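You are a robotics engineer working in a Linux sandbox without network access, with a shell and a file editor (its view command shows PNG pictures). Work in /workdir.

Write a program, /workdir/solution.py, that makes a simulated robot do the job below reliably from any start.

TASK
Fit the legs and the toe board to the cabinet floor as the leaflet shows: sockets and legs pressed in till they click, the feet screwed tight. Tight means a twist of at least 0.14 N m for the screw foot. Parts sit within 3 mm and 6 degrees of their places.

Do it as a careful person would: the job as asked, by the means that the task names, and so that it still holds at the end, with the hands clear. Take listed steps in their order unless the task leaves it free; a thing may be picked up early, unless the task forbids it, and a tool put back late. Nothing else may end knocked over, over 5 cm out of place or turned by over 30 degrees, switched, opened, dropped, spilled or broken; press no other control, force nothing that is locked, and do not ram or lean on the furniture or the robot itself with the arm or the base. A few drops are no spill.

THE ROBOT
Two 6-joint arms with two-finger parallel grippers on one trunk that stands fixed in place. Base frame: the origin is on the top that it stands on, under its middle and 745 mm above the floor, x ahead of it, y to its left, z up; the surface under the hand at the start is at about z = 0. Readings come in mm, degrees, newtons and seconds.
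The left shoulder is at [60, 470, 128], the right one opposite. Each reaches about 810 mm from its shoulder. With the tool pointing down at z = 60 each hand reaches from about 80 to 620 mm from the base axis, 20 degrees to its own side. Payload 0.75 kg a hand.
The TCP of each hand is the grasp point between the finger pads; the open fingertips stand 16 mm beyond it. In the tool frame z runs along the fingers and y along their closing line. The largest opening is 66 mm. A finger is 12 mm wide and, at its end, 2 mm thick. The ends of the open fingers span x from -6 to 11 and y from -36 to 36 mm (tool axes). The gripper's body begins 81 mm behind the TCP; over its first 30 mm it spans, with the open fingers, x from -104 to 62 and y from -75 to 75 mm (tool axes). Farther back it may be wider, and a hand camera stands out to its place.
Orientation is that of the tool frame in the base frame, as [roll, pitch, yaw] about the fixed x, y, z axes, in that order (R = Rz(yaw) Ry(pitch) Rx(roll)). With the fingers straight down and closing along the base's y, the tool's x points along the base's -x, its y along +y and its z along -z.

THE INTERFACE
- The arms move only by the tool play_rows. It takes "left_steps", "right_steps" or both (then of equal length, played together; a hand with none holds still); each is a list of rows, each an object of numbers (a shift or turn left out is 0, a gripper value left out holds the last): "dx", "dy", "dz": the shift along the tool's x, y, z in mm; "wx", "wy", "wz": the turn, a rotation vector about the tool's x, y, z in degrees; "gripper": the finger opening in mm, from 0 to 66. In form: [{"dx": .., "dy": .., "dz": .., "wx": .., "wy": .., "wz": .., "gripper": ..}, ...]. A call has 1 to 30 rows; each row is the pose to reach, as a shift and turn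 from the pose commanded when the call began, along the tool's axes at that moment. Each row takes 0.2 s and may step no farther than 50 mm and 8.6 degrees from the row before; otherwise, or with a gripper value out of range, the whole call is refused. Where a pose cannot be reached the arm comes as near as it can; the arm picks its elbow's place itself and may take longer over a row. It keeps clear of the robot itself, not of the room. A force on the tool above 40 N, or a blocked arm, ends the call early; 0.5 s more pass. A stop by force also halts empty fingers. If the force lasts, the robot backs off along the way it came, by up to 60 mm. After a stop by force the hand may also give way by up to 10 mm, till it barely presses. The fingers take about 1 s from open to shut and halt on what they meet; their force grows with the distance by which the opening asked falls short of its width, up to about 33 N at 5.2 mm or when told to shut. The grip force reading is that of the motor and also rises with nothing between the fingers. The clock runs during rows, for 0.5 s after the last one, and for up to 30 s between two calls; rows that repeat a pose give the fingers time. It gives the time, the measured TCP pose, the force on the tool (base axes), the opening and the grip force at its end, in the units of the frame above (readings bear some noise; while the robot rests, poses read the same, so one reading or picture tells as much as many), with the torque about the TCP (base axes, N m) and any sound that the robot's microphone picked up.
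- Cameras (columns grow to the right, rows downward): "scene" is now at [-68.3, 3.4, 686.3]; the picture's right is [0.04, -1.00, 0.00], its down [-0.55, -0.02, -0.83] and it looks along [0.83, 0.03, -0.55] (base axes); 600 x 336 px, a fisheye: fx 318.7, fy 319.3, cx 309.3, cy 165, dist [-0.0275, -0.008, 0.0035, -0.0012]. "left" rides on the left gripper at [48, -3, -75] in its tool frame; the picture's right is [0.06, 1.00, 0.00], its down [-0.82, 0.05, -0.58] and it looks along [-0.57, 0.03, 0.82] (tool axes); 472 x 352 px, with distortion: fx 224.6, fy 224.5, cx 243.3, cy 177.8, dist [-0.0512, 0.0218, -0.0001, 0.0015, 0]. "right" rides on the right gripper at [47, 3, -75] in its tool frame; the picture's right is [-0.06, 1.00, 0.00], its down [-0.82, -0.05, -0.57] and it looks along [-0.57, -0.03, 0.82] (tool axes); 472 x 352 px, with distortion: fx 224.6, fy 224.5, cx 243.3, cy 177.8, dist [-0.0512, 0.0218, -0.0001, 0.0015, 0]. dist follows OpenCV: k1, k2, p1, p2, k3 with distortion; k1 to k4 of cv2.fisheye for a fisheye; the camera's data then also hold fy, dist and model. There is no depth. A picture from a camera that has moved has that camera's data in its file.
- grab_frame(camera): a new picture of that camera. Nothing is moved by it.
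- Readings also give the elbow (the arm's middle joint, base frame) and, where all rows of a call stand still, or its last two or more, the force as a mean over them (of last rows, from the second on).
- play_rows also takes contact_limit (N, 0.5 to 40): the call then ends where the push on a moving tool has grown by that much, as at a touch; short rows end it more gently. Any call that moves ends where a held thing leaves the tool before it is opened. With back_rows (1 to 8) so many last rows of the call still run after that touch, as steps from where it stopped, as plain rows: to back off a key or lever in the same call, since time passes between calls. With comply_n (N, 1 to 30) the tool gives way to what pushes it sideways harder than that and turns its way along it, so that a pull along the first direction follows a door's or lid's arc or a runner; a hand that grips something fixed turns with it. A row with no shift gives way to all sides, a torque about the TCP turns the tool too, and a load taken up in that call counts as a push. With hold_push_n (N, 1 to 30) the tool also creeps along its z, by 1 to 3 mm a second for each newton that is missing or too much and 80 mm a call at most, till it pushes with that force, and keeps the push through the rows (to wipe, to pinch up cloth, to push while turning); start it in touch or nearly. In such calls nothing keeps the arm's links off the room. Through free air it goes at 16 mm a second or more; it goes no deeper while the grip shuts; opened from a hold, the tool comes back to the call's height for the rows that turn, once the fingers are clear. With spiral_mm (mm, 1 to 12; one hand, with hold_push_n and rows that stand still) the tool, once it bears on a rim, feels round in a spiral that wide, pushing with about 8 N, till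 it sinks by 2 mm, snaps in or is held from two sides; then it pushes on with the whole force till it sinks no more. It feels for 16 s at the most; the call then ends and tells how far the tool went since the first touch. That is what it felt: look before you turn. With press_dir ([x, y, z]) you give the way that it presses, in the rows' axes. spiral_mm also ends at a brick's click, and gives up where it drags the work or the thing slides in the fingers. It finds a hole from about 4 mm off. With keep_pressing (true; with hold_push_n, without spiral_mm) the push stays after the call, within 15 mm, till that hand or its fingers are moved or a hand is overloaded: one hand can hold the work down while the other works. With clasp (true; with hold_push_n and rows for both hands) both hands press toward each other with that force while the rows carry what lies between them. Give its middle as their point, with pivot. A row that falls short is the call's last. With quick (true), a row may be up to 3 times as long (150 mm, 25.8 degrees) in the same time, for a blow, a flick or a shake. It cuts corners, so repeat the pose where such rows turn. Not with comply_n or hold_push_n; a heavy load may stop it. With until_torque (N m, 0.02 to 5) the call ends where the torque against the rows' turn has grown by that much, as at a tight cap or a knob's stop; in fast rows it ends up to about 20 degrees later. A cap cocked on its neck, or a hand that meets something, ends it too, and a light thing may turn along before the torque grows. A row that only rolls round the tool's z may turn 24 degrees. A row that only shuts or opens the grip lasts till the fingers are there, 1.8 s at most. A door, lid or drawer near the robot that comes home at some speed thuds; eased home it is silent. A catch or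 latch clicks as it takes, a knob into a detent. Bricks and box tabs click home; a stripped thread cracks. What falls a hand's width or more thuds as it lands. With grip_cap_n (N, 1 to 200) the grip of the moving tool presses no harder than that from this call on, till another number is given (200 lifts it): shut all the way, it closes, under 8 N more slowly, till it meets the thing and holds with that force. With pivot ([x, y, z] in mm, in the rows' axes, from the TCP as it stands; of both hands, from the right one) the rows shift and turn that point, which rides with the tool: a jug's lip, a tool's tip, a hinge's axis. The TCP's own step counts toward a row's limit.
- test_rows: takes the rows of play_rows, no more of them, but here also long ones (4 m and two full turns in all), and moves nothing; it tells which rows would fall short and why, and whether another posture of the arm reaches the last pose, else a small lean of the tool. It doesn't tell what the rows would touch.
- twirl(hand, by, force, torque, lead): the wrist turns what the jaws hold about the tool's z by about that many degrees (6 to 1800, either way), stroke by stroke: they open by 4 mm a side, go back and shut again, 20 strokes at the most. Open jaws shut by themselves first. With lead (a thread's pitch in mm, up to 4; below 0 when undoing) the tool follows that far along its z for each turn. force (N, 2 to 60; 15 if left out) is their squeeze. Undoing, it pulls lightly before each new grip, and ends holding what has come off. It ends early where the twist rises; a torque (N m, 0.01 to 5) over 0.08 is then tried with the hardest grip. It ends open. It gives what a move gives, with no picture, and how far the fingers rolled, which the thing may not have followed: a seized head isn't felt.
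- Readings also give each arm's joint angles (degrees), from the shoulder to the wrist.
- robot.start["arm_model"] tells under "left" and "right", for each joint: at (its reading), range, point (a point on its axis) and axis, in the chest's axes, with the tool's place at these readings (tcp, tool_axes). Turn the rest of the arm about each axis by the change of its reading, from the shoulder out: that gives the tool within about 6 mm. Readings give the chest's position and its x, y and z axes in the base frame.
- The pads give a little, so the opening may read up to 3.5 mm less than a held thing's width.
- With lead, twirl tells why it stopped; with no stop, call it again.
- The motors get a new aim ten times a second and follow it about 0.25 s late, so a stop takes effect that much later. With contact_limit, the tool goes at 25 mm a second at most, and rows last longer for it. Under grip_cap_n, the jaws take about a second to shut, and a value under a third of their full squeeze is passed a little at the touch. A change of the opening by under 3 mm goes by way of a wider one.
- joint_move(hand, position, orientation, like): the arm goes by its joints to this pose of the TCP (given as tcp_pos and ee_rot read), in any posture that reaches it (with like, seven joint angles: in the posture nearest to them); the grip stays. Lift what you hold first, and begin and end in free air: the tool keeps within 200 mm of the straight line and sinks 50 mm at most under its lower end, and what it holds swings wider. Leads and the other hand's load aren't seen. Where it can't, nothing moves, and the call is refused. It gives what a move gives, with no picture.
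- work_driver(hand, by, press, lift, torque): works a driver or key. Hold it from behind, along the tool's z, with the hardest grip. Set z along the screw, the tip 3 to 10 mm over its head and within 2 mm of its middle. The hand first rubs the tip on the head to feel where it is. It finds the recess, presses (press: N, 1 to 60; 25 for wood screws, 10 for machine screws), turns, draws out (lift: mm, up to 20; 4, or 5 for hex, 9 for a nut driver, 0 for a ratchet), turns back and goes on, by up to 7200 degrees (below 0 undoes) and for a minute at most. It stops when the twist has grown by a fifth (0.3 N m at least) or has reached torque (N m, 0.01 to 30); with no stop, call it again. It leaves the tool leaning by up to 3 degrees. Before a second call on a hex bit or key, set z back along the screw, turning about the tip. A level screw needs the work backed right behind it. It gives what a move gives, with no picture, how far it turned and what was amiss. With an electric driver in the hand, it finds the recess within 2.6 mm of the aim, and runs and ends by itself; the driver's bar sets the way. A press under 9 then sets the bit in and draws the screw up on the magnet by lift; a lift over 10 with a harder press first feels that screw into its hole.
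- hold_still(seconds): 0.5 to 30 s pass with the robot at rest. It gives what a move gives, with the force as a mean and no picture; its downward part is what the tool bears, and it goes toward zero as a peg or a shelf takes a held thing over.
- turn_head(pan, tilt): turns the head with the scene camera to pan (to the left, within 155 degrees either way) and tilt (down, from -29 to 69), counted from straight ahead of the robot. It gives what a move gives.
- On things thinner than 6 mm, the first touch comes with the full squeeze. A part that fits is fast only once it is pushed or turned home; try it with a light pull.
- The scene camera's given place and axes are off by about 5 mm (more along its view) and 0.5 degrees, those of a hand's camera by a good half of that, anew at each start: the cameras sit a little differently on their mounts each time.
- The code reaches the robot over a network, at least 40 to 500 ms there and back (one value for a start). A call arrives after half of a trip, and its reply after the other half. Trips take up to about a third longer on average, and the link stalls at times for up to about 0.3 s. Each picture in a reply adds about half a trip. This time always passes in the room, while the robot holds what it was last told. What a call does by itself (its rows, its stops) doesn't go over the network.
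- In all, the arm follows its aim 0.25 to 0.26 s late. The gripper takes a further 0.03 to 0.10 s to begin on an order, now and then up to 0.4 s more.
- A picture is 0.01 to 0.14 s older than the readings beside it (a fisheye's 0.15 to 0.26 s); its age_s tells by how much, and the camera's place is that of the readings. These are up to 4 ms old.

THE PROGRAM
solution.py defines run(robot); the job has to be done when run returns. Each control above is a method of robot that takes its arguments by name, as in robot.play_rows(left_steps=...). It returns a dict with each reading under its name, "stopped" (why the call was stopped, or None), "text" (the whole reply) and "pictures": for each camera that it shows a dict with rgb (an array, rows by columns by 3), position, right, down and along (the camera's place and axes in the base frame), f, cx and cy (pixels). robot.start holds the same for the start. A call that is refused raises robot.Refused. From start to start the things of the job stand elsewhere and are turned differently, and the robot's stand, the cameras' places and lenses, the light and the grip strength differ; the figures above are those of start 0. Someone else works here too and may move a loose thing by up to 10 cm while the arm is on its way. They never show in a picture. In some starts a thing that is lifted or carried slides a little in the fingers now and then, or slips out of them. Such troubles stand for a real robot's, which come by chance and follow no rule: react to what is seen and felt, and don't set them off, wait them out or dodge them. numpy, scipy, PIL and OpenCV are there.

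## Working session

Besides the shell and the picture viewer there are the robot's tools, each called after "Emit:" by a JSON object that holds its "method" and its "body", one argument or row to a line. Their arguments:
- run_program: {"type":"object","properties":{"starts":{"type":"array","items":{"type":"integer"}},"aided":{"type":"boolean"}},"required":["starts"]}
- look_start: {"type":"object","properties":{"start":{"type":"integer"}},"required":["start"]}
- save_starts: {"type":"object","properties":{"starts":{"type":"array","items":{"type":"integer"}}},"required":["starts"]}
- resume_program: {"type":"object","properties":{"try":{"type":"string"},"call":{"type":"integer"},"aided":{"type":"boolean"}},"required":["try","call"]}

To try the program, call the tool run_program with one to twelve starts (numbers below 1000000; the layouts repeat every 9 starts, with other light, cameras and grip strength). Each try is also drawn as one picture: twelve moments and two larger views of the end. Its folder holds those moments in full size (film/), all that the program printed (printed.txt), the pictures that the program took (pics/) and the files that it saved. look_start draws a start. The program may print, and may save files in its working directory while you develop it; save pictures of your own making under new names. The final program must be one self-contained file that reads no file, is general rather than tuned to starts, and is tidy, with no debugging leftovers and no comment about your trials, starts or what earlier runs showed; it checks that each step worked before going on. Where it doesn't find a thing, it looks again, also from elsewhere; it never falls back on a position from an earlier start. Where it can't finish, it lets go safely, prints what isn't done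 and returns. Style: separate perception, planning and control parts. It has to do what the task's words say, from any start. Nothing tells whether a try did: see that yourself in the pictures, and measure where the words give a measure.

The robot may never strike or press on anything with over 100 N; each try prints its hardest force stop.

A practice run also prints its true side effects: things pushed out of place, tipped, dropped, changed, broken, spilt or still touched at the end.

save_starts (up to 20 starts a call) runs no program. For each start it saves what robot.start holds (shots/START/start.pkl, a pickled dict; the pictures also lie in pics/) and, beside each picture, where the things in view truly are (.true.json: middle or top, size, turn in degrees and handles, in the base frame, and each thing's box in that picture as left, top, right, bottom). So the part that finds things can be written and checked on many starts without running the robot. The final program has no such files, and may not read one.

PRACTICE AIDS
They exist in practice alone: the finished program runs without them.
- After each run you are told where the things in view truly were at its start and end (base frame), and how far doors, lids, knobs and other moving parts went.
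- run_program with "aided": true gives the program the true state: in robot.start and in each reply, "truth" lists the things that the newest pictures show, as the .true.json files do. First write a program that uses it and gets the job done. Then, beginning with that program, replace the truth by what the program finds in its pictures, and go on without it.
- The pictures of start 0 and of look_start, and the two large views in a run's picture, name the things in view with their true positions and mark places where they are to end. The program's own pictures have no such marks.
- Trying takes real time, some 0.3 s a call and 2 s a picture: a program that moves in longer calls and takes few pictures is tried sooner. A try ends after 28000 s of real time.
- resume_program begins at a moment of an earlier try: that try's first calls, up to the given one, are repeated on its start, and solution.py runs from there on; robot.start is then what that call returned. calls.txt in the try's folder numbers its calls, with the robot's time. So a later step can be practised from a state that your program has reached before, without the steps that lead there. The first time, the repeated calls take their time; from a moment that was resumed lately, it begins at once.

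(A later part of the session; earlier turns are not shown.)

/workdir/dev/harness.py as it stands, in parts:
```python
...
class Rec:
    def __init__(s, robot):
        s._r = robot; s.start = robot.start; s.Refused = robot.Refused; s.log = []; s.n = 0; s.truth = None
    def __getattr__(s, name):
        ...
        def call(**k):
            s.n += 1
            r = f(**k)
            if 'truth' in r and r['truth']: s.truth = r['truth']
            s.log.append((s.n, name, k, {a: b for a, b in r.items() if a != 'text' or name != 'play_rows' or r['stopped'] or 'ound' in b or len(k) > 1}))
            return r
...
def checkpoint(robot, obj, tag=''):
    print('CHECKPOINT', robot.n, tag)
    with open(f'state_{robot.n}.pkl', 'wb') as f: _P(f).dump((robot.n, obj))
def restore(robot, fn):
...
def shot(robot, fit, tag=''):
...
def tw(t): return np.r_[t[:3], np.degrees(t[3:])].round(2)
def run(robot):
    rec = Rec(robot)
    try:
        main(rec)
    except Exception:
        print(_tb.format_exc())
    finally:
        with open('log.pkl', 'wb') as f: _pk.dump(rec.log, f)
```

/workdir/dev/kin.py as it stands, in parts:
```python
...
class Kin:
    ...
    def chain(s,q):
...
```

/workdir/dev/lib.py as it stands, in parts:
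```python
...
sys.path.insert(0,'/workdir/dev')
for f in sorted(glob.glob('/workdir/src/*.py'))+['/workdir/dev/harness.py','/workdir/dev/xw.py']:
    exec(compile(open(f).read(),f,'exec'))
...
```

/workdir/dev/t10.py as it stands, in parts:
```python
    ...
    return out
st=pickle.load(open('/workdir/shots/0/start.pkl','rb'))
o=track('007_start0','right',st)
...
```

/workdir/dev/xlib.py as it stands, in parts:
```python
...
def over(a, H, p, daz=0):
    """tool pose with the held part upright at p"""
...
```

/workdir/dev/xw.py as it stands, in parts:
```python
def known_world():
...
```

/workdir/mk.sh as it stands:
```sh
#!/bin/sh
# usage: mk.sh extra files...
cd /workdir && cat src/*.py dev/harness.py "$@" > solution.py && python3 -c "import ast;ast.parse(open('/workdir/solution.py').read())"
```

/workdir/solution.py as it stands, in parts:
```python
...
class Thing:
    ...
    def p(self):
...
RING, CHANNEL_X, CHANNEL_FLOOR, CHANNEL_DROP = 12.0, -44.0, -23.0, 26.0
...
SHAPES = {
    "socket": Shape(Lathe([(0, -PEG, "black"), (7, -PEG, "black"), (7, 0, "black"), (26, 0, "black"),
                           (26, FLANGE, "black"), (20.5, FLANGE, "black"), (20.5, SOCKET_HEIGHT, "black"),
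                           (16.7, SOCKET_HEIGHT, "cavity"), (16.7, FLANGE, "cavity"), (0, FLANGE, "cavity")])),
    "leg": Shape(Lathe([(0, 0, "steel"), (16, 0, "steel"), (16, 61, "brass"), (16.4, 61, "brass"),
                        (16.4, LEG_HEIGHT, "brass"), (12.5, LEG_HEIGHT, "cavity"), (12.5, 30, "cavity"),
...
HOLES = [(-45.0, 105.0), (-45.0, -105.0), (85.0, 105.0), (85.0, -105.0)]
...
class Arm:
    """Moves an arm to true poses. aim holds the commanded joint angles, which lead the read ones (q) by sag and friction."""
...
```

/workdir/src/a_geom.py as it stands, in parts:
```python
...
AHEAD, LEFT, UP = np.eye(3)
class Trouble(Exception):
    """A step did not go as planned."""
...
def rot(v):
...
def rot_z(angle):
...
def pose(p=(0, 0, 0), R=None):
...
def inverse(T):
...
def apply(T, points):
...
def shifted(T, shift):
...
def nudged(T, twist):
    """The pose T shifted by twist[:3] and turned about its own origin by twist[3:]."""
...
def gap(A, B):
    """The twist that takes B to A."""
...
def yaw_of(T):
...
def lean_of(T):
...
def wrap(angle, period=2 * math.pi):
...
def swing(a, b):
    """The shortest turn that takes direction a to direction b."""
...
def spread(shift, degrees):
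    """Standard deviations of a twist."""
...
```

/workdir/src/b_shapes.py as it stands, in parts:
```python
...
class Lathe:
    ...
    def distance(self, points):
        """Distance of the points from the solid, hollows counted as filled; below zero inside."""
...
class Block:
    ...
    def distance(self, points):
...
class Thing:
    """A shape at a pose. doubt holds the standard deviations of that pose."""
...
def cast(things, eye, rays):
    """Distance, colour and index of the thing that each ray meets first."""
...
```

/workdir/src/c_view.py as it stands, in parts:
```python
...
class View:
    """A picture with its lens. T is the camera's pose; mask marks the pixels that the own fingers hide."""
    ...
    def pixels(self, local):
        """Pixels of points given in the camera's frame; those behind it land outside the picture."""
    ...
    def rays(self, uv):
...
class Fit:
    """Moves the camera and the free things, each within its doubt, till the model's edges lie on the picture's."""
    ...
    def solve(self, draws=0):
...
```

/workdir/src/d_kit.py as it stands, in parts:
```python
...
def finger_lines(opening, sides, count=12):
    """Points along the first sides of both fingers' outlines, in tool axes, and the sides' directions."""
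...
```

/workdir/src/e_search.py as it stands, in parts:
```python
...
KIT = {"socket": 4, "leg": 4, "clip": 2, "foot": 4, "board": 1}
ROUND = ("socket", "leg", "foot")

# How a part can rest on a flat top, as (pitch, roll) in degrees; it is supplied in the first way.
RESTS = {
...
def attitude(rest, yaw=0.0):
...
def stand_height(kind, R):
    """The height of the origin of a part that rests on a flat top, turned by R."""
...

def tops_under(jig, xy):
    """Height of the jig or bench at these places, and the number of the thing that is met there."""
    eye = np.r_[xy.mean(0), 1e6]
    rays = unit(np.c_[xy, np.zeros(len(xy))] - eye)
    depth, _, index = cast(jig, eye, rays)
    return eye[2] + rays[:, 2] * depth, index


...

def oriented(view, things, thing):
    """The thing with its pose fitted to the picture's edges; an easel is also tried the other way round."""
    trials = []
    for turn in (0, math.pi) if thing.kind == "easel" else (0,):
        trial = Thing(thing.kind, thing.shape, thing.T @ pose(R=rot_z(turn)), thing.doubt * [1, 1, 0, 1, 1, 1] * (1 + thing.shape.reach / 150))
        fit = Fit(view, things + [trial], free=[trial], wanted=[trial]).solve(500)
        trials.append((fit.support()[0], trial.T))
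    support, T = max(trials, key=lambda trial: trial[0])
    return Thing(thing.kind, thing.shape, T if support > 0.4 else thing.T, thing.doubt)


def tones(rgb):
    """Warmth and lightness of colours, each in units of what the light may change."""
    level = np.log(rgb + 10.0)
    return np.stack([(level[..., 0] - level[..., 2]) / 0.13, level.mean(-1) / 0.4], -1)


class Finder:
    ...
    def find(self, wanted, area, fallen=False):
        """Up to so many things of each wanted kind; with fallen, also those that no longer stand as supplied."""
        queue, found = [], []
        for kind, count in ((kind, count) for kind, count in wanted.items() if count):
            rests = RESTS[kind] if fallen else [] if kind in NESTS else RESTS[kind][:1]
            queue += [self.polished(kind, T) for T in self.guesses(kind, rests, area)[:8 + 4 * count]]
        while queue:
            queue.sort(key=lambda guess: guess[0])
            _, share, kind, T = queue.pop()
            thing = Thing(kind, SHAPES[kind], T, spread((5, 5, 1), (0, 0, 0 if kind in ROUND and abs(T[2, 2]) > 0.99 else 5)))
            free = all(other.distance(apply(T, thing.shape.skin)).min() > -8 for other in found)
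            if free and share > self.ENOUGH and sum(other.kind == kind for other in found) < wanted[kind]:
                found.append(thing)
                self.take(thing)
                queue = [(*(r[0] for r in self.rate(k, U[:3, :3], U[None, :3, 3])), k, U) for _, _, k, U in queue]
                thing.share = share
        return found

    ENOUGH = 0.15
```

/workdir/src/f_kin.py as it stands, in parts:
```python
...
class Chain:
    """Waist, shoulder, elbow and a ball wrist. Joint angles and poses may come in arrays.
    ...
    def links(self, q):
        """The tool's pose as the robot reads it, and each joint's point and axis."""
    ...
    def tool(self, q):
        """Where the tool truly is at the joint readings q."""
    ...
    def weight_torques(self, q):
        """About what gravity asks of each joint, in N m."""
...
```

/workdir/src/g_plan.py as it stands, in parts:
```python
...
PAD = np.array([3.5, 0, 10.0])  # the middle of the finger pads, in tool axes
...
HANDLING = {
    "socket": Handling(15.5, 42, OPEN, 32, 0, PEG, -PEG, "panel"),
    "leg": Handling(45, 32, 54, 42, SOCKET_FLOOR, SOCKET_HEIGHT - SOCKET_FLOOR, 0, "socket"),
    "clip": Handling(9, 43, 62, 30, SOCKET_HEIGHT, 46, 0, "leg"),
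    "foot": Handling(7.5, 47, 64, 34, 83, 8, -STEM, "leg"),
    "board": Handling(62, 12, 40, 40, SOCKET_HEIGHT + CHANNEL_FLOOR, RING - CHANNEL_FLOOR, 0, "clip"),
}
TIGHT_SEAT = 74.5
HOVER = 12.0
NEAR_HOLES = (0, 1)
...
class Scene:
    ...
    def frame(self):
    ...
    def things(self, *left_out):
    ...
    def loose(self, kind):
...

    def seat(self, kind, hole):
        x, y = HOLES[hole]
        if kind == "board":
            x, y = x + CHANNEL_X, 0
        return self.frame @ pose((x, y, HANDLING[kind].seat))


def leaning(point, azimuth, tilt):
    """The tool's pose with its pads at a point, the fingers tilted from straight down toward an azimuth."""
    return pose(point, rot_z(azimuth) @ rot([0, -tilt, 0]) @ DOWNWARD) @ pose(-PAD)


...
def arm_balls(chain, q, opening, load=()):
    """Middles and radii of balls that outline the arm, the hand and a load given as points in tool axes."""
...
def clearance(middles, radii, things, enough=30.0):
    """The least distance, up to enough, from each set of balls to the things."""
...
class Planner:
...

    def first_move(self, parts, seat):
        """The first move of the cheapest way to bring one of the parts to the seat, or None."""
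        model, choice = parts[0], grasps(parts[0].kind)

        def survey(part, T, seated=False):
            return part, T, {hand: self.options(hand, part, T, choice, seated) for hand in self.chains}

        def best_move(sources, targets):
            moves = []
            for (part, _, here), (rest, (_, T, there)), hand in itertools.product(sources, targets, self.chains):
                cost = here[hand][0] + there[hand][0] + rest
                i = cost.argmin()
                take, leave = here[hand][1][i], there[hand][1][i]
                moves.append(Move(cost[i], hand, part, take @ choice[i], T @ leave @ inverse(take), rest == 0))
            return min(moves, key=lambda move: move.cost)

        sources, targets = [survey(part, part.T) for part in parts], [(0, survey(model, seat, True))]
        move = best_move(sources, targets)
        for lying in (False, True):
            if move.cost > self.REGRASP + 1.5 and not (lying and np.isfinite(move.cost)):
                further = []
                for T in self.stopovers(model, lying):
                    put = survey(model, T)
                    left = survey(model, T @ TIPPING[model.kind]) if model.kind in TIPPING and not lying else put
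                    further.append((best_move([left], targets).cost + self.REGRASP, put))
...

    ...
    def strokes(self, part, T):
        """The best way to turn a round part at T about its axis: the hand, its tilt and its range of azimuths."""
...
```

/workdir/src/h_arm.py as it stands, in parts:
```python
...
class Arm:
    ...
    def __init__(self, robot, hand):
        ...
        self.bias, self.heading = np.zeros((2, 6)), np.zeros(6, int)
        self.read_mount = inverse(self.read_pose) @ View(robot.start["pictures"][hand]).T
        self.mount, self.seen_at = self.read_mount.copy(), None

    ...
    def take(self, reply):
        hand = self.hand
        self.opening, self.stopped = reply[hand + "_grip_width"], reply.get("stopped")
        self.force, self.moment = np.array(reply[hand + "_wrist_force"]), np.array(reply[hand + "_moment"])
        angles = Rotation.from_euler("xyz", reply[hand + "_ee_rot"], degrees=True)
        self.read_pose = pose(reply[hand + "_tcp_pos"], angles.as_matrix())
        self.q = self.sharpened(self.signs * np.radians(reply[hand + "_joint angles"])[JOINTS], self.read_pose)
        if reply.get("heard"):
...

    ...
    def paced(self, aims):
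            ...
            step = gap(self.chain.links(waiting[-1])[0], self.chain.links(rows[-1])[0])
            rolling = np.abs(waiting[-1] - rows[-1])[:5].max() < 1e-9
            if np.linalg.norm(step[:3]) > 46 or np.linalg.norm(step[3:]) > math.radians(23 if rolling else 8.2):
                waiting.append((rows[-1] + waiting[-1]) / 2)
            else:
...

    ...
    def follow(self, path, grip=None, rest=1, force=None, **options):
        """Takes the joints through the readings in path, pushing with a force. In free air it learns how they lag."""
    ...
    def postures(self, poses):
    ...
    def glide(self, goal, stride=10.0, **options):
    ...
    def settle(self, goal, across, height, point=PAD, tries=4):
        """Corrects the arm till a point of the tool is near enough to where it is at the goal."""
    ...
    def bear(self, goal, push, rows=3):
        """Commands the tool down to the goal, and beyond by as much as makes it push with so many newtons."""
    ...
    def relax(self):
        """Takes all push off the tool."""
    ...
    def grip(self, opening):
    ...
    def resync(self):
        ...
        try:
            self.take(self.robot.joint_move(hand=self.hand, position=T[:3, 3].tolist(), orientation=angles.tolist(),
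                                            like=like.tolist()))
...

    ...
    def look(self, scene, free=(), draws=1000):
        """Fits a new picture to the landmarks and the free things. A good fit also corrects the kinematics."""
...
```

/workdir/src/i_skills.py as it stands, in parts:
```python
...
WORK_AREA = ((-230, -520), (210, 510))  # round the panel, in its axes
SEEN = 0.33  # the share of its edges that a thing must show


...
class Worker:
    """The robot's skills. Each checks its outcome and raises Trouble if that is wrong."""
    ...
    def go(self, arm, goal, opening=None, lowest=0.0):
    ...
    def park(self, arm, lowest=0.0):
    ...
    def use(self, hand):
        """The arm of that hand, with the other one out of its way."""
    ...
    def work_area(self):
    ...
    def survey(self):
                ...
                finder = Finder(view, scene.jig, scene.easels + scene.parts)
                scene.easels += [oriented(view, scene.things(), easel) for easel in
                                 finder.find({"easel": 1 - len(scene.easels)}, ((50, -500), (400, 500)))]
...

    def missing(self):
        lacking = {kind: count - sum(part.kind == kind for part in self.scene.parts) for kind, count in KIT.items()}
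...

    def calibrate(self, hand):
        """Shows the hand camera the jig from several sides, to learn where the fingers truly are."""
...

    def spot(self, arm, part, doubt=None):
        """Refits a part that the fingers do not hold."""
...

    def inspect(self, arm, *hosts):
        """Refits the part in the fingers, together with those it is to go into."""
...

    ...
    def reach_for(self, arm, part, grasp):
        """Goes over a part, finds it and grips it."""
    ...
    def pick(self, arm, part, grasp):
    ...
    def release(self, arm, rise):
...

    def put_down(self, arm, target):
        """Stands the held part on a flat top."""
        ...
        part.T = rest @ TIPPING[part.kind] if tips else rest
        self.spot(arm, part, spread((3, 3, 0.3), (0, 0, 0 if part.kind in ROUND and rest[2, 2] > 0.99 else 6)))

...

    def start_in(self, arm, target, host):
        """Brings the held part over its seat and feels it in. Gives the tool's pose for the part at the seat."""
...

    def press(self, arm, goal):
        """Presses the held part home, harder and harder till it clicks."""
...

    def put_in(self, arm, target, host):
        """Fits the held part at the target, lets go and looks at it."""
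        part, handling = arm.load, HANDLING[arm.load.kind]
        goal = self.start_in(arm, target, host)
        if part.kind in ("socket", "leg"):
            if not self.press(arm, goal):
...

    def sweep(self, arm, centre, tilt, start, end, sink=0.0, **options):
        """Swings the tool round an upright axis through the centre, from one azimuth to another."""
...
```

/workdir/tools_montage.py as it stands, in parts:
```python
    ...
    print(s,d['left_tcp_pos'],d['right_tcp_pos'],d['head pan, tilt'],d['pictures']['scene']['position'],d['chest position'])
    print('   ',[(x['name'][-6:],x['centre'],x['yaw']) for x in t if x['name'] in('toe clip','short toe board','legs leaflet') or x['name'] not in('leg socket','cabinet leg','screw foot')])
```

```bash
cd /workdir && python3 - <<'E'
s=open('src/e_search.py').read()
a=s.index('def oriented'); b=s.index('def tones')
s=s[:a]+'''def refit(view, things, thing, turns=(0,)):
    """Fits a thing to the edges in a well placed view, trying it turned about its z by each angle. Gives the support."""
    before, others, trials = thing.T, [other for other in things if other is not thing], []
    for turn in turns:
        thing.T = before @ pose(R=rot_z(turn))
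        fit = Fit(view, others + [thing], free=[thing], wanted=[thing]).solve(500)
        trials.append((fit.matched.sum() / (len(fit.matched) + 10), thing.T))
    support, T = max(trials, key=lambda trial: trial[0])
    thing.T = T if support > SEEN else before
    return support


'''+s[b:]
s=s.replace('ROUND = ("socket", "leg", "foot")\n','ROUND = ("socket", "leg", "foot")\nSEEN = 0.33  # the share of its edges that a thing must show\n')
s=s.replace("thing = Thing(kind, SHAPES[kind], T, spread((5, 5, 1), (0, 0, 0 if kind in ROUND and abs(T[2, 2]) > 0.99 else 5)))","thing = Thing(kind, SHAPES[kind], T, resting_doubt(kind, T, 3 + SHAPES[kind].reach / 20))")
s=s.replace('''def tops_under''','''def resting_doubt(kind, T, shift):
    """The doubt of a part that rests on something at T."""
    return spread((shift, shift, 0.4), (0, 0, 0 if kind in ROUND and abs(T[2, 2]) > 0.99 else 5))


def tops_under''')
s=s.replace("                thing.share = share\n","").replace("\n    ENOUGH = 0.15\n","").replace("share > self.ENOUGH","share > 0.15")
open('src/e_search.py','w').write(s.rstrip('\n')+'\n')

s=open('src/g_plan.py').read()
s=s.replace('''    def first_move(self, parts, seat):
        """The first move of the cheapest way to bring one of the parts to the seat, or None."""''','''    def first_move(self, parts, seat, direct=False):
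        """The first move of the cheapest way to bring one of the parts to the seat, or None."""''')
s=s.replace("[(0, survey(model, seat, True))]","[(0, survey(model, seat, not direct))]").replace("for lying in (False, True):","for lying in () if direct else (False, True):")
s=s.replace("TIGHT_SEAT = 74.5\n","TIGHT_SEAT, PITCH, TURNS = 74.5, 3.0, 3.0\n")
s=s.replace('''    def seat(self, kind, hole):''','''    def hosts(self, kind, hole):
        """The parts that a part goes into or over."""
        holes = NEAR_HOLES if kind == "board" else [hole]
        return [self.fitted[HANDLING[kind].host, hole] for hole in holes if kind != "socket"]

    def seat(self, kind, hole):''')
open('src/g_plan.py','w').write(s)

s=open('src/h_arm.py').read()
s=s.replace('''            rolling = np.abs(waiting[-1] - rows[-1])[:5].max() < 1e-9
''','').replace("math.radians(23 if rolling else 8.2)","math.radians(8.3)")
open('src/h_arm.py','w').write(s)

s=open('src/i_skills.py').read()
s=s.replace("SEEN = 0.33  # the share of its edges that a thing must show\n",'''LOOSENESS = {"socket": spread(0.6, (1, 1, 0)), "leg": spread(0.6, (1.2, 1.2, 0)), "clip": spread(0.8, (1, 1, 2))}
TIGHTENING = 0.22  # N m, with a margin over the 0.14 that is asked
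''')
a=s.index("                scene.easels += [oriented"); b=s.index("    def missing")
s=s[:a]+'''                easels = finder.find({"easel": 1 - len(scene.easels)}, ((50, -500), (400, 500)))
                parts = finder.find(self.missing(), self.work_area())
                scene.easels, scene.parts = scene.easels + easels, scene.parts + parts
                for thing in easels + parts:
                    refit(view, scene.things(), thing, (0, math.pi) if thing in easels else (0,))

'''+s[b:]
s=s.replace("self.spot(arm, part, spread((3, 3, 0.3), (0, 0, 0 if part.kind in ROUND and rest[2, 2] > 0.99 else 6)))","self.spot(arm, part, resting_doubt(part.kind, part.T, 3))")
s=s.replace('''    def inspect(self, arm, *hosts):''','''    def inspect(self, arm, hosts=()):''')
a=s.index("    def start_in("); b=s.index("    def press(")
s=s[:a]+'''    def start_in(self, arm, target, hosts):
        """Brings the held part over its seat and feels it in."""
        part, handling = arm.load, HANDLING[arm.load.kind]
        self.go(arm, shifted(target, (handling.entry + HOVER) * UP) @ inverse(arm.hold))
        for attempt, offset in enumerate([(0, 0)] * 3 + [(1.5, 0), (-1.5, 0), (0, 1.5), (0, -1.5), (2.8, 0), (-2.8, 0)]):
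            if attempt in (0, 2, 5):
                self.inspect(arm, hosts)
            toward = math.atan2(*(target[:3, 3] - arm.chain.shoulder)[1::-1])
            goal = shifted(lined_up(target, hosts), rot_z(toward) @ [*offset, 0]) @ inverse(arm.hold)
            ready = shifted(goal, (handling.entry + 3) * UP)
            arm.glide(ready, 5)
            arm.settle(ready, 0.9, 2.0, apply(arm.hold, handling.tip * UP))
            arm.bear(shifted(goal, (handling.entry - 6) * UP), 2, 4)
            if part.p[2] - target[2, 3] < handling.entry - (4.5 if part.kind == "board" else 1.8):
                return
            arm.glide(shifted(ready, 6 * UP), 5, rest=2 * (attempt in (1, 4)))
        raise Trouble(f"the {part.kind} does not go in")

'''+s[b:]
s=s.replace('''    def put_in(self, arm, target, host):
        """Fits the held part at the target, lets go and looks at it."""
        part, handling = arm.load, HANDLING[arm.load.kind]
        goal = self.start_in(arm, target, host)
''','''    def put_in(self, arm, target, hosts):
        """Fits the held part at the target, lets go and looks at it."""
        part, handling = arm.load, HANDLING[arm.load.kind]
        self.start_in(arm, target, hosts)
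        goal = (lined_up(target, hosts) if part.kind == "board" else target) @ inverse(arm.hold)
''')
a=s.index("    def sweep(")
s=s[:a]+'''    def sweep(self, arm, centre, tilt, start, end, sink=0.0, step=7.8, **options):
        """Swings the tool round an upright axis through the centre, from one azimuth to another."""
        shares = np.linspace(0, 1, 2 + int(abs(end - start) / math.radians(step)))[1:]
        poses = [leaning(centre - sink * share * UP, start + (end - start) * share, tilt) for share in shares]
        arm.follow(arm.postures(poses), **options)

    def stroke(self, arm, centre, tilt, start, end, push=0.0, **options):
        """Grips the foot at the centre, turns it and opens again. Gives the angle turned and whether it was stopped."""
        handling = HANDLING["foot"]
        arm.settle(leaning(centre, start, tilt), 2.0, 2.5, tries=3)
        arm.grip(0)
        if abs(arm.opening - handling.width) > 5:
            raise Trouble(f"the fingers shut to {arm.opening:.0f} mm on the foot")
        if push:
            arm.bear(leaning(centre, start, tilt), push)
        before = arm.T
        self.sweep(arm, centre, tilt, start, end, PITCH * (start - end) / (2 * math.pi), force=-push * UP, **options)
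        stopped = bool(arm.stopped)
        angle = start - end + wrap(end - start - math.atan2(*np.cross(before[:3, 1], arm.T[:3, 1])[2:], before[:3, 1] @ arm.T[:3, 1]))
        if push:
            arm.relax()
        arm.grip(handling.opening)
        return angle, stopped

    def screw(self, hole):
        """Turns a foot down in strokes and tightens it. It is pressed meanwhile, or its leg would turn along."""
        foot, seat, handling = self.scene.fitted["foot", hole], self.scene.seat("foot", hole), HANDLING["foot"]
        hand, tilt, start, end = self.planner.strokes(foot, seat)
        arm, left = self.use(hand), 2 * math.pi * TURNS

        def centre():
            return apply(seat, (TIGHT_SEAT - handling.seat + PITCH * max(left, 0) / (2 * math.pi) + handling.pinch) * UP)

        def approach(azimuth):
            self.go(arm, leaning(centre() + 22 * UP, azimuth, tilt), handling.opening)
            self.spot(arm, foot, spread((2, 2, 3), (1.5, 1.5, 0)))
            arm.glide(leaning(centre(), azimuth, tilt), 6)

        approach(start)
        while left > 0.15:
            last = max(end, start - left - 0.1)
            left -= self.stroke(arm, centre(), tilt, start, last)[0]
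            if left > 0.15:
                self.sweep(arm, centre(), tilt, last, start)
        middle, half = (start + end) / 2, min((start - end) / 2, 0.5)
        self.sweep(arm, centre(), tilt, last, middle + half)
        for push in (12, 16, 20, 24, 24, 24):
            tight = self.stroke(arm, centre(), tilt, middle + half, middle - half, push, step=4, until_torque=TIGHTENING)[1]
            if tight:
                break
            self.sweep(arm, centre(), tilt, middle - half, middle + half)
        arm.glide(shifted(arm.T, 25 * UP), rest=2)
        foot.T = shifted(seat, (TIGHT_SEAT - handling.seat) * UP)
        self.spot(arm, foot, spread((2, 2, 2), (1.5, 1.5, 0)))
        if not tight or foot.p[2] > self.scene.frame[2, 3] + TIGHT_SEAT + 2:
            raise Trouble("the foot is not tight")
        return arm

    def adjust(self, part, target):
        """Grips a part that is in and brings it to a pose close by."""
        move = self.planner.first_move([part], target, direct=True)
        if move is None:
            raise Trouble(f"no hand can shift the {part.kind}")
        arm = self.use(move.hand)
        self.reach_for(arm, part, move.grasp)
        twist = gap(move.target, part.T) * [1, 1, 0, 1, 1, 1]
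        count = 2 + int(np.linalg.norm(twist[3:]) / 0.1)
        poses = [nudged(part.T, twist * (i + 1) / count) @ inverse(arm.hold) for i in range(count)]
        arm.follow(arm.postures(poses), force=np.zeros(3))
        arm.settle(poses[-1], 0.8, 5)
        self.release(arm, HANDLING[part.kind].rise)
        self.spot(arm, part, spread(1.5, (1.5, 1.5, 0 if part.kind in ROUND else 4)))
'''
open('src/i_skills.py','w').write(s)

s=open('src/g_plan.py').read()
s=s.replace('''def leaning(point''','''def lined_up(target, hosts):
    """A part's pose at its seat, shifted to where the mouths of its hosts truly are."""
    if len(hosts) == 2:
        left, right = (apply(inverse(target), apply(host.T, (CHANNEL_X, 0, RING))) for host in hosts)
        return target @ pose(((left[0] + right[0]) / 2, 0, 0), rot_z(math.atan((right[0] - left[0]) / (left[1] - right[1]))))
    for host in hosts:
        target = shifted(target, (apply(host.T, host.shape.high[2] * UP) - target[:3, 3]) * [1, 1, 0])
    return target


def leaning(point''')
open('src/g_plan.py','w').write(s)
E
cat > src/j_job.py <<'E'


# ======================================================================================
# The job, in the leaflet's order
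# ======================================================================================

STEPS = ([("socket", hole) for hole in (2, 0, 3, 1)] + [("leg", hole) for hole in (3, 1, 2, 0)]
         + [("clip", hole) for hole in NEAR_HOLES] + [("foot", hole) for hole in (3, 1, 2, 0)] + [("board", 0)])


class Job:
    def __init__(self, robot):
        self.worker = Worker(robot)
        self.scene, self.planner = self.worker.scene, self.worker.planner

    def install(self, kind, hole):
        worker, scene = self.worker, self.scene
        seat = scene.seat(kind, hole)
        for _ in range(4):
            move = self.planner.first_move(scene.loose(kind), seat)
            if move is None:
                raise Trouble(f"no way to bring a {kind} to its place")
            arm = worker.use(move.hand)
            worker.pick(arm, move.part, move.grasp)
            if move.last:
                worker.put_in(arm, move.target, scene.hosts(kind, hole))
                scene.fitted[kind, hole] = move.part
                return
            worker.put_down(arm, move.target)

    def tighten(self, hole):
        worker, scene = self.worker, self.scene
        arm, foot = worker.screw(hole), scene.fitted["foot", hole]
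        clip = scene.fitted.get(("clip", hole))
        if clip is not None:
            clip.doubt = spread(1, (1, 1, 8))
            refit(arm.look(scene).view, scene.things(), clip, np.radians(np.arange(0, 360, 20)))
        upright = shifted(scene.seat("foot", hole), (TIGHT_SEAT - HANDLING["foot"].seat) * UP)
        for _ in range(3):
            if np.hypot(*(foot.p - upright[:3, 3])[:2]) > 1.6:
                worker.adjust(foot, upright)
        for _ in range(3):
            if clip is not None and abs(yaw_of(inverse(scene.frame) @ clip.T)) > math.radians(2.5):
                worker.adjust(clip, scene.seat("clip", hole))

    def run(self, steps=STEPS):
        self.worker.survey()
        for hand in ("left", "right"):
            self.worker.calibrate(hand)
        for kind, hole in steps:
            self.install(kind, hole)
            if kind == "foot":
                self.tighten(hole)
        for arm in self.worker.arms.values():
            self.worker.park(arm)
E
cat > dev/trace.py <<'E'


# ---- tracing ----
ROB = [None]; DEPTH = [0]
def now(): return ROB[0].t
def true_of(th):
    """aided: the true origin, yaw and tilt of the part nearest to th, in the program's world"""
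    r = ROB[0]; word = {'clip': 'clip', 'socket': 'socket', 'leg': 'cabinet leg', 'foot': 'foot', 'board': 'board'}.get(th.kind)
    c = [t for t in (r.truth or []) if word and word in t['name']]
    if not c or not getattr(r, 'job', None) or not r.job.scene.jig: return ''
    B = pose((520, 70, 30)) @ inverse(r.job.scene.frame); m = apply(B, th.middle)
    t = min(c, key=lambda t: np.linalg.norm(np.array(t['centre']) - m))
    return f"est-true {(m - t['centre']).round(1)} true {t['centre']} y{t['yaw']} t{t['tilt']}"
def wp(p):
    j = ROB[0].job
    return (apply(pose((520, 70, 30)) @ inverse(j.scene.frame), p) if j.scene.jig else np.asarray(p)).round(1)
def say(*a): print(f'{ROB[0].n:4d} {now():5.0f} ' + ' ' * DEPTH[0] + ' '.join(str(x) for x in a))
def trace(cls, name, before=None, after=None):
    f = getattr(cls, name)
    def g(s, *a, **k):
        if before: say(name, before(s, *a, **k))
        DEPTH[0] += 1
        try: r = f(s, *a, **k)
        except Trouble as e:
            DEPTH[0] -= 1
            if not getattr(e, 'told', 0): say('!!', name, type(e).__name__, e); e.told = 1
            raise
        DEPTH[0] -= 1
        if after: say(name + '>', after(s, r, *a, **k))
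        return r
    setattr(cls, name, g)
def pd(th): return f"{th.kind} {wp(th.p)} lean {np.degrees(th.T[:2, 2]).round(1)}" + ('' if th.kind in ROUND else f" yaw {math.degrees(yaw_of(inverse(ROB[0].job.scene.frame) @ th.T)):.1f}")
def look_after(s, fit, scene, free=(), draws=0):
    shot(ROB[0], fit)
    ROB[0].log.append((ROB[0].n, 'state', {}, dict(hand=s.hand, cam=fit.view.T, tool=s.T, mount=s.mount, opening=s.opening, W=[(t.kind, t.T.copy()) for t in scene.things()], free=[scene.things().index(t) for t in free])))
    return f"{s.hand[0]} {tw(fit.state[:6]).round(1)} sup {fit.support()[0]:.2f}/{fit.support()[1]} " + ' | '.join(f"{pd(t)} sup {fit.support(t)[0]:.2f}/{fit.support(t)[1]} {true_of(t)}" for t in free)
def tool_desc(arm, T):
    d = T[:3, 3] - arm.chain.shoulder
    return f"tilt {math.degrees(math.acos(-T[2, 2])):.0f} daz {math.degrees(wrap(math.atan2(T[1, 1], T[0, 1]) - math.pi / 2 - math.atan2(d[1], d[0]))):.0f}"
trace(Arm, 'look', None, look_after)
trace(Arm, 'settle', None, lambda s, r, goal, a, h, point=PAD, **k: (apply(s.T, point) - apply(goal, point)).round(1))
trace(Arm, 'bear', None, lambda s, r, goal, push, *a: f"{push} miss {(apply(s.T, PAD) - apply(goal, PAD)).round(1)} z {s.load.p[2] if s.load else 0:.1f} F {s.force} w {s.opening} {s.sounds}")
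trace(Arm, 'resync', None, lambda s, r: s.in_step)
trace(Worker, 'pick', lambda s, arm, part, grasp: f"{arm.hand} {pd(part)} {tool_desc(arm, part.T @ grasp)}")
trace(Worker, 'clasp', None, lambda s, r, arm, part, goal: f"w {arm.opening} miss {(apply(arm.T, PAD) - apply(goal, PAD)).round(1)}")
trace(Worker, 'put_down', lambda s, arm, T: f"{wp(T[:3, 3])} {tool_desc(arm, T @ inverse(arm.hold))}")
trace(Worker, 'put_in', lambda s, arm, T, h: f"{wp(T[:3, 3])} {tool_desc(arm, T @ inverse(arm.hold))}")
trace(Worker, 'adjust', lambda s, part, T: pd(part))
trace(Worker, 'screw', lambda s, hole: hole)
trace(Worker, 'survey', None, lambda s, r: f"{s.scene.frame[:3, 3].round()} easel {[wp(e.p) for e in s.scene.easels]} missing {s.missing()}")
trace(Worker, 'calibrate', None, lambda s, r, h: tw(gap(s.arms[h].mount, s.arms[h].read_mount)))
def stroke_after(s, r, arm, centre, tilt, start, end, push=0, **k):
    o = f"{np.degrees([tilt, start, end, r[0]]).round()} push {push} stop {r[1]} miss {(apply(arm.T, PAD) - centre).round(1)} {arm.sounds}"
    if ROB[0].truth and getattr(ROB[0], 'spy', 0):
        ROB[0].grab_frame(camera=arm.hand)
        o += str([(t['name'].split()[-1][:3], t['centre'], t['yaw'], t['tilt']) for t in ROB[0].truth if np.hypot(*(np.array(t['centre']) - wp(centre))[:2]) < 25])
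    return o
trace(Worker, 'stroke', None, stroke_after)
trace(Worker, 'sweep', None, lambda s, r, arm, centre, *a, **k: f"miss {(apply(arm.T, PAD) - centre).round(1)} M {arm.moment} F {arm.force} {arm.stopped or ''}")
trace(Job, 'install', lambda s, k, h: f'==== {k} {h}', lambda s, r, k, h: checkpoint(ROB[0], s, f'{k} {h}') or 'ok')
def start_no(): return int(_os.getcwd().rsplit('start', 1)[1].split('_')[0])
def new_job(robot):
    ROB[0] = robot; robot.job = Job(robot); return robot.job
E
python3 - <<'E'
s=open('/workdir/dev/harness.py').read()
s=s.replace("s.n = 0; s.truth = None","s.n = 0; s.truth = None; s.t = 0; s.job = None; s.spy = 0")
s=s.replace("            if 'truth' in r and r['truth']","            s.t = r.get('time_s', s.t)\n            if 'truth' in r and r['truth']")
s=s.replace("{a: b for a, b in r.items() if a != 'text' or name != 'play_rows' or r['stopped'] or 'ound' in b or len(k) > 1}","{a: b for a, b in r.items() if a != 'text' or r.get('stopped') or r.get('heard')}")
s=s.replace("    print('CHECKPOINT', robot.n, tag)\n","")
s=s.replace("        print(_tb.format_exc())","        print(_tb.format_exc()[-900:])")
s=s.replace("    finally:\n","    finally:\n        print('cpu', round(_tm.process_time()), 'time', rec.t, 'calls', rec.n)\n")
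open('/workdir/dev/harness.py','w').write(s)
E
cat > dev/x7.py <<'E'


def main(robot):
    S = lambda *hs: [('socket', h) for h in hs]
    plans = {
        0: [('socket', 1), ('leg', 1), ('clip', 1), ('foot', 1)],
        1: [('socket', 0), ('leg', 0), ('clip', 0), ('foot', 0)],
        2: [('socket', 3), ('leg', 3), ('foot', 3)],
        6: [('socket', 2), ('leg', 2), ('foot', 2)],
        8: [('socket', 3), ('leg', 3), ('foot', 3)],
        5: S(0, 1) + [('leg', 1), ('leg', 0), ('clip', 0), ('clip', 1), ('board', 0)],
    }
    job = new_job(robot); robot.spy = 1
    job.run(plans[start_no()])
E
sed -i 's#dev/harness.py "\$@"#dev/harness.py dev/trace.py "$@"#' mk.sh; ./mk.sh dev/x7.py
```

```text
(no output)
```

```bash
cd /workdir/dev && cat > mock.py <<'E'
"""usage: mock.py extra.py start [slip spec]; runs in /tmp/mock/000_startN"""
import sys,os,pickle,glob,time
d=f'/tmp/mock/000_start{sys.argv[2]}'; os.makedirs(d,exist_ok=True); [os.remove(f) for f in glob.glob(d+'/*')]
for f in sorted(glob.glob('/workdir/src/*.py'))+['/workdir/dev/harness.py','/workdir/dev/trace.py','/workdir/dev/xw.py',sys.argv[1]]:
    exec(compile(open(f).read(),f,'exec'))
os.chdir(d)
NAMES={'socket':'leg socket','leg':'cabinet leg','foot':'screw foot','clip':'toe clip','board':'short toe board'}
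class Fake:
    class Refused(Exception): pass
    def __init__(s,seed,events):
        s.start=pickle.load(open('/workdir/shots/0/start.pkl','rb')); s.rng=np.random.default_rng(seed); s.t=0; s.events=events; s.carry=0
        s.W=known_world()+[Thing('easel',SHAPES['easel'],pose((177,{6:187,8:172}.get(seed%9,25),0)))]
        s.a={h:Arm(s,h) for h in ('left','right')}; s.true={h:Chain(s.start,h) for h in s.a}; s.held={h:None for h in s.a}; s.fixed=set()
        for h,a in s.a.items(): s.true[h].errors=s.rng.normal(size=18)*Chain.FIRST_DOUBT*np.r_[np.ones(12)*0.5,np.zeros(6)]
        s.head=(2.1,33.5); s.start['pictures']={k:dict(v) for k,v in s.start['pictures'].items()}
    def reply(s,stopped=None,heard=None):
        r={'stopped':stopped,'time_s':s.t,'text':''}
        if heard: r['heard']=heard
        for h,a in s.a.items():
            T=a.chain.links(a.q)[0]
            r.update({h+'_grip_width':round(a.opening,1),h+'_wrist_force':[0,0,0],h+'_moment':[0,0,0],h+'_tcp_pos':T[:3,3].round(1).tolist(),
              h+'_ee_rot':Rotation.from_matrix(T[:3,:3]).as_euler('xyz',degrees=True).round(1).tolist(),h+'_joint angles':np.insert(np.degrees(a.q*a.signs),2,0).round(1).tolist()})
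        return r
    def floor(s,th):
        """lowest origin z, and whether that is a seat"""
        for hx,hy in HOLES:
            c=np.array([520+hx+(CHANNEL_X if th.kind=='board' else 0),70+(0 if th.kind=='board' else hy)]); H=HANDLING[th.kind]; off=np.linalg.norm(th.p[:2]-c)
            if off<2.5 or off<8 and th.p[2]<30+H.seat+H.entry-3 or th in s.fixed and off<20: return 30+H.seat-getattr(th,'down',0),True
            if off<10: return 30+H.seat+H.entry,False
        top,i=tops_under(s.W[:8],th.p[None,:2]); nest=NESTS.get(th.kind,('',0))
        return top[0]+(nest[1] if s.W[i[0]].kind==nest[0] and th.T[2,2]>0.95 else stand_height(th.kind,th.T[:3,:3])),False
    def drop(s,h,rest=None,shift=(0,0),yaw=0):
        th=s.held[h][0]; s.held[h]=None
        if rest is not None:
            th.T=pose(th.p+[*shift,0],attitude(rest,yaw)); top=tops_under(s.W[:8],th.middle[None,:2])[0][0]; th.T[2,3]=top+stand_height(th.kind,th.T[:3,:3]); return
        z,seat=s.floor(th)
        if th.T[2,2]>0.97: th.T=pose(th.p,swing(th.T[:3,2],UP)@th.T[:3,:3])
        th.T[2,3]=z
        if seat: s.fixed.add(th)
        elif th.kind=='clip' and th.T[2,2]>0.99: th.T=th.T@TIPPING['clip']
    def play_rows(s,until_torque=None,**k):
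        h='left' if 'left_steps' in k else 'right'; a=s.a[h]; rows=k[h+'_steps']; O=a.chain.links(a.aim)[0]; heard=None; prev=O; assert 0<len(rows)<=30
        for n,r in enumerate(rows):
            T=O@pose([r['dx'],r['dy'],r['dz']],rot(np.radians([r['wx'],r['wy'],r['wz']]))); g=gap(T,prev); prev=T
            if np.linalg.norm(g[:3])>50 or np.degrees(np.linalg.norm(g[3:]))>8.6: raise s.Refused('row too long')
            a.aim=a.chain.solve(T); assert np.isfinite(a.aim).all(); s.t+=0.2
            load=a.chain.weight_torques(a.aim); play=(a.PLAY+a.PLAY_UNDER_LOAD*np.abs(load))*s.rng.uniform(0.8,1.2,6); eq=a.aim+a.SAG*load
            a.q=np.clip(a.q,eq-play,eq+play); tool=s.true[h].tool(a.q)
            if s.held[h]:
                th,H=s.held[h]; old=th.T; th.T=tool@H; z,seat=s.floor(th)
                if th in s.fixed and th.kind=='foot':
                    th.down=min(8.5,getattr(th,'down',0)-wrap(yaw_of(th.T)-yaw_of(old))/2/math.pi*3); th.T[2,3]=113-th.down
                    if until_torque and th.down>=8.5 and n>3: a.aim=a.q.copy(); return s.reply('torque')
                elif th.p[2]<z:
                    if seat and z-th.p[2]>8 and th.kind in('socket','leg') and th not in s.fixed: heard='snap'; s.fixed.add(th)
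                    a.q=s.true[h].solve(shifted(tool,(z-th.p[2])*UP)); th.T[2,3]=z
                ev=s.events.get(s.carry)
                if ev and np.linalg.norm(th.p-s.origin)>ev[0]:
                    del s.events[s.carry]
                    if ev[1]=='slide': s.held[h]=(th,nudged(H,np.array(ev[2])))
                    else: s.drop(h,*ev[1:]); a.opening=0; a.aim=a.q.copy(); print('DROPPED',th.kind,th.p); return s.reply('the held thing left the tool')
                others=[t for t in s.W if t is not th]
            else: others=s.W
            m,rad=arm_balls(s.true[h],a.q,a.opening); c=clearance(m,rad,others)
            if c<-2 and not getattr(s,'warned',0)>s.t-3: print('   COLLISION',h,round(float(c),1),[t.kind for t in others if clearance(m,rad,[t])<-2],tool[:3,3]); s.warned=s.t
            if 'gripper' in r:
                if r['gripper']<5 and not s.held[h]:
                    c=[t for t in s.W[8:-1] if t.distance(apply(tool,PAD))<1]; a.opening=0; s.t+=1
                    if c:
                        th=c[0]; H=inverse(tool)@th.T; H[1,3]-=apply(H,HANDLING[th.kind].pinch*UP)[1]; s.held[h]=(th,H); a.opening=HANDLING[th.kind].width-1; s.origin=th.p.copy(); s.carry+=th not in s.fixed
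                elif r['gripper']>=5:
                    if s.held[h]: s.drop(h); s.t+=1
                    a.opening=r['gripper']
        s.t+=0.8; return s.reply(heard=heard)
    def joint_move(s,hand,position,orientation,like):
        a=s.a[hand]; a.aim=a.chain.solve(pose(position,Rotation.from_euler('xyz',orientation,degrees=True).as_matrix())); s.t+=1; return s.reply()
    def turn_head(s,pan,tilt): s.head=(pan,tilt); s.t+=1; return s.reply()
    def hold_still(s,seconds): s.t+=seconds; return s.reply()
    def grab_frame(s,camera):
        p=dict(s.start['pictures'][camera]); s.t+=0.4
        if camera=='scene':
            R=rot_z(math.radians(s.head[0]))@rot([0,math.radians(s.head[1]),0])@np.array([[0,0,1],[-1,0,0],[0,-1,0.]]); C=pose(p['position'],R); true=nudged(C,np.r_[3,-4,2,0.005,-0.006,0.004])
        else: a=s.a[camera]; C=a.chain.links(a.q)[0]@a.read_mount; true=s.true[camera].tool(a.q)@a.read_mount
        p.update(position=C[:3,3],right=C[:3,0],down=C[:3,1],along=C[:3,2]); v=View(p); v.T=true
        k=1 if camera=='scene' else 2; u,w=np.meshgrid(np.arange(0,v.width,k)+(k-1)/2,np.arange(0,v.height,k)+(k-1)/2)
        _,c,i=cast(s.W,true[:3,3],v.rays(np.stack([u,w],-1))); c[i<0]=(110,85,60); im=cv2.resize(c.reshape(*u.shape,3),(v.width,v.height))
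        if camera!='scene':
            for pts,_ in finger_lines(a.opening,slice(None)): cv2.fillPoly(im,[np.round(v.pixels(apply(inverse(a.read_mount),pts))*16).astype(np.int32)],(46,45,46),cv2.LINE_AA,4)
        p['rgb']=np.clip(im+s.rng.normal(size=im.shape)*2,0,255).astype(np.uint8)
        return {'pictures':{camera:p},'truth':[dict(name=NAMES[t.kind],centre=t.middle.round().tolist(),yaw=round(math.degrees(yaw_of(t.T))),tilt=round(math.degrees(lean_of(t.T)))) for t in s.W[8:-1]]}
F=Fake(int(sys.argv[2]),eval(sys.argv[3]) if len(sys.argv)>3 else {})
run(F)
print('END',[(t.kind[:2],*t.p.round().astype(int).tolist()) for t in F.W[8:-1]])
E
(timeout 500 python3 mock.py x7.py 0 > /tmp/m0.txt 2>&1 &  timeout 500 python3 mock.py x7.py 5 > /tmp/m5.txt 2>&1; wait); cut -c1-200 /tmp/m0.txt | head -60; tail -5 /tmp/m5.txt | cut -c1-250
```

```text
   1     1  resync> True
   3     6  resync> True
  10    13 survey> [509.  68.  30.] easel [array([177.4,  25.2,   0. ])] missing {}
  12    17  look> l [-9.6 -1.3  0.2 -0.4 -1.1  0.4] sup 0.96/390 
  14    20  look> l [-3.  -0.8 -0.6  0.2  0.3 -0. ] sup 0.97/221 
  16    24  look> l [ 0.2  1.6  0.4  0.3 -0.3  0.2] sup 0.97/361 
  18    27  look> l [-0.2 -0.2  0.6 -0.  -0.  -0.1] sup 0.99/260 
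  18    27 calibrate> [ 0.11 -0.05 -0.62 -0.02 -0.04  0.  ]
  21    37  look> r [-2.2 -8.7 -0.9 -0.7 -1.9 -0.1] sup 0.97/439 
  23    40  look> r [ 0.3  0.5 -0.1  0.4 -0.4  0. ] sup 0.96/310 
  25    44  look> r [ 0.1 -2.2 -1.6 -0.2 -0.2 -0.2] sup 0.99/391 
  27    47  look> r [-0.3  0.1  0.3  0.  -0.   0.1] sup 0.99/245 
  27    47 calibrate> [ 0.25 -0.02 -0.86 -0.02 -0.09  0.01]
  27    47 install ==== socket 1
  27    47  pick right socket [ 549.4 -234.5   25. ] lean [-0. -0.] tilt 12 daz -16
  29    51   look> r [-0.1 -0.3  0.2  0.  -0.1 -0. ] sup 0.96/250 socket [ 550.  -234.9   25. ] lean [ 0. -0.] sup 0.99/102 est-true [-0.   0.1  0.5] true [550.0, -235.0, 32.0] y0 t0
  31    54    settle> [-0.2 -0.2 -1.2]
  32    56   clasp> w 41 miss [-0.2 -0.2 -1.4]
  33    58  put_in [475. -35.  30.] tilt 12 daz 3
  35    62   look> r [ 0.1  0.1 -0.2 -0.  -0.  -0. ] sup 0.99/413 socket [475.1 -34.8  52. ] lean [-0.   0.2] sup 0.98/88 est-true [0.1 0.3 0.5] true [475.0, -35.0, 59.0] y40 t0
  36    64   settle> [0.2 0.1 1.5]
  37    65   bear> 2 miss [-0.8 -0.8 -3.9] z 31.1 F [0 0 0] w 41 []
  38    67   bear> 3 miss [-1.2 -1.4  0.1] z 30.1 F [0 0 0] w 41 []
  39    69   bear> 8 miss [-3.2 -3.5  0.1] z 30.1 F [0 0 0] w 41 ['snap']
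  40    70   bear> 14 miss [-5.1 -5.6  0.1] z 30.1 F [0 0 0] w 41 ['snap']
  44    76   look> r [ 0.  0. -0. -0.  0. -0.] sup 0.98/459 socket [472.  -38.3  29.9] lean [-0.2 -0.4] sup 0.98/106 est-true [ 0.  -0.4 -0.6] true [472.0, -38.0, 38.0] y40 t0
  44    76 install> ok
  44    76 install ==== leg 1
  45    82  pick left leg [636.9 280.1  12. ] lean [0. 0.] tilt 30 daz 9
  47    86   look> l [-0.2 -0.  -0.   0.   0.  -0. ] sup 0.98/280 leg [637. 280.  12.] lean [ 0. -0.] sup 0.97/155 est-true [ 0.  0. -0.] true [637.0, 280.0, 46.0] y0 t0
  49    89    settle> [ 0.2 -0.1  0.1]
  50    92   clasp> w 31 miss [-0.  -0.   0.1]
  51    94  put_in [475. -35.  34.] tilt 30 daz 1
  53    98   look> l [ 0.2 -0.2  0.1  0.  -0.   0. ] sup 0.98/325 leg [475.  -35.3  66.5] lean [ 0.2 -0. ] sup 0.97/163 est-true [ 0.1 -0.3 -0.5] true [475.0, -35.0, 101.0] y-40 t0 | socket [472.  -38
  54   100   settle> [-0.4  0.2 -1. ]
  55   101   bear> 2 miss [-0.8  0.8 -4. ] z 46.0 F [0 0 0] w 31 []
  56   103   bear> 3 miss [-1.4  0.8 -0.1] z 33.9 F [0 0 0] w 31 []
  57   105   bear> 8 miss [-3.3  3.3 -0.1] z 33.9 F [0 0 0] w 31 ['snap']
  58   106   bear> 14 miss [-6.   6.6 -0.2] z 33.9 F [0 0 0] w 31 ['snap']
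  62   112   look> l [ 0.2 -0.1 -0.1  0.   0.  -0. ] sup 0.89/384 leg [472.3 -31.8  32.5] lean [-1.4  2.1] sup 0.77/159 est-true [ 1.5 -2.5 -1.5] true [470.0, -28.0, 68.0] y-40 t0
  62   112 install> ok
  62   112 install ==== clip 1
  63   118  pick right clip [ 455.  -234.8   38. ] lean [-0. -0.] yaw -0.1 tilt 18 daz -2
  65   122   look> r [ 0.1  0.   0.4  0.1 -0.  -0. ] sup 0.97/370 clip [ 455.1 -234.9   38. ] lean [ 0. -0.] yaw -0.0 sup 0.99/185 est-true [0.1 0.1 0. ] true [439.0, -235.0, 31.0] y0 t0
  67   125    settle> [-0.4 -0.3 -1.1]
  68   128   clasp> w 42 miss [-0.2 -0.2 -1.1]
  69   129  put_in [475. -35.  56.] tilt 18 daz -17
  71   133   look> r [-0.1 -0.1 -0.2 -0.  -0.  -0. ] sup 0.93/571 clip [474.9 -35.1 113.6] lean [-0.   0.1] yaw 0.0 sup 0.99/279 est-true [-0.1 -0.1 -0.4] true [459.0, -35.0, 107.0] y0 t0 | leg [472.4
  72   135   settle> [ 0.2  0.2 -0.6]
  73   137   bear> 2 miss [-1.1 -0.5  6.1] z 102.1 F [0 0 0] w 42 []
  75   140   settle> [0.  0.1 1.3]
  76   141   bear> 2 miss [-0.8 -0.2  6.1] z 102.1 F [0 0 0] w 42 []
  78   143   look> r [-0.  0. -0.  0.  0.  0.] sup 0.93/612 clip [470.7 -27.8 112.2] lean [-0.1 -0.1] yaw 0.1 sup 0.99/279 est-true [-0.3  0.2  0.2] true [455.0, -28.0, 105.0] y0 t0 | leg [472.3 -31.5
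  79   145   settle> [ 0.1 -0.1  0.2]
  80   147   bear> 2 miss [-0.8 -0.3  6. ] z 102.0 F [0 0 0] w 42 []
  82   149   settle> [-0.   0.  -0.5]
  83   151   bear> 2 miss [-0.9 -0.1  6. ] z 102.0 F [0 0 0] w 42 []
  85   154   settle> [ 0.  -0.   0.8]
  86   155   bear> 2 miss [-1.  -0.5  6. ] z 102.0 F [0 0 0] w 42 []
  88   157   look> r [ 0.  0. -0.  0. -0.  0.] sup 0.94/618 clip [469.4 -29.1 112. ] lean [-0.1 -0.1] yaw 0.0 sup 0.98/279 est-true [ 0.4 -0.1 -0. ] true [453.0, -29.0, 105.0] y0 t0 | leg [472.4 -31.4
 189   355   bear> 1.0 miss [-0.1  0.6 -0.4] z 32.6 F [0 0 0] w 11 []
 193   361   look> l [-0.1  0.6 -0.2 -0.  -0.   0. ] sup 0.91/607 board [430.9  70.   33.1] lean [-0.2 -0. ] yaw 0.3 sup 0.96/100 est-true [-0.3 -0.   0.1] true [431.0, 70.0, 73.0] y0 t0
 193   361 install> ok
cpu 32 time 366.59999999999417 calls 194
END [('so', 550, -150, 25), ('so', 471, -38, 30), ('so', 472, 178, 30), ('so', 635, -235, 25), ('le', 403, 280, 12), ('le', 470, 179, 34), ('le', 559, 280, 12), ('le', 469, -29, 34), ('fo', 403, 358, 34), ('fo', 481, 358, 34), ('fo', 559, 358, 34), (
```

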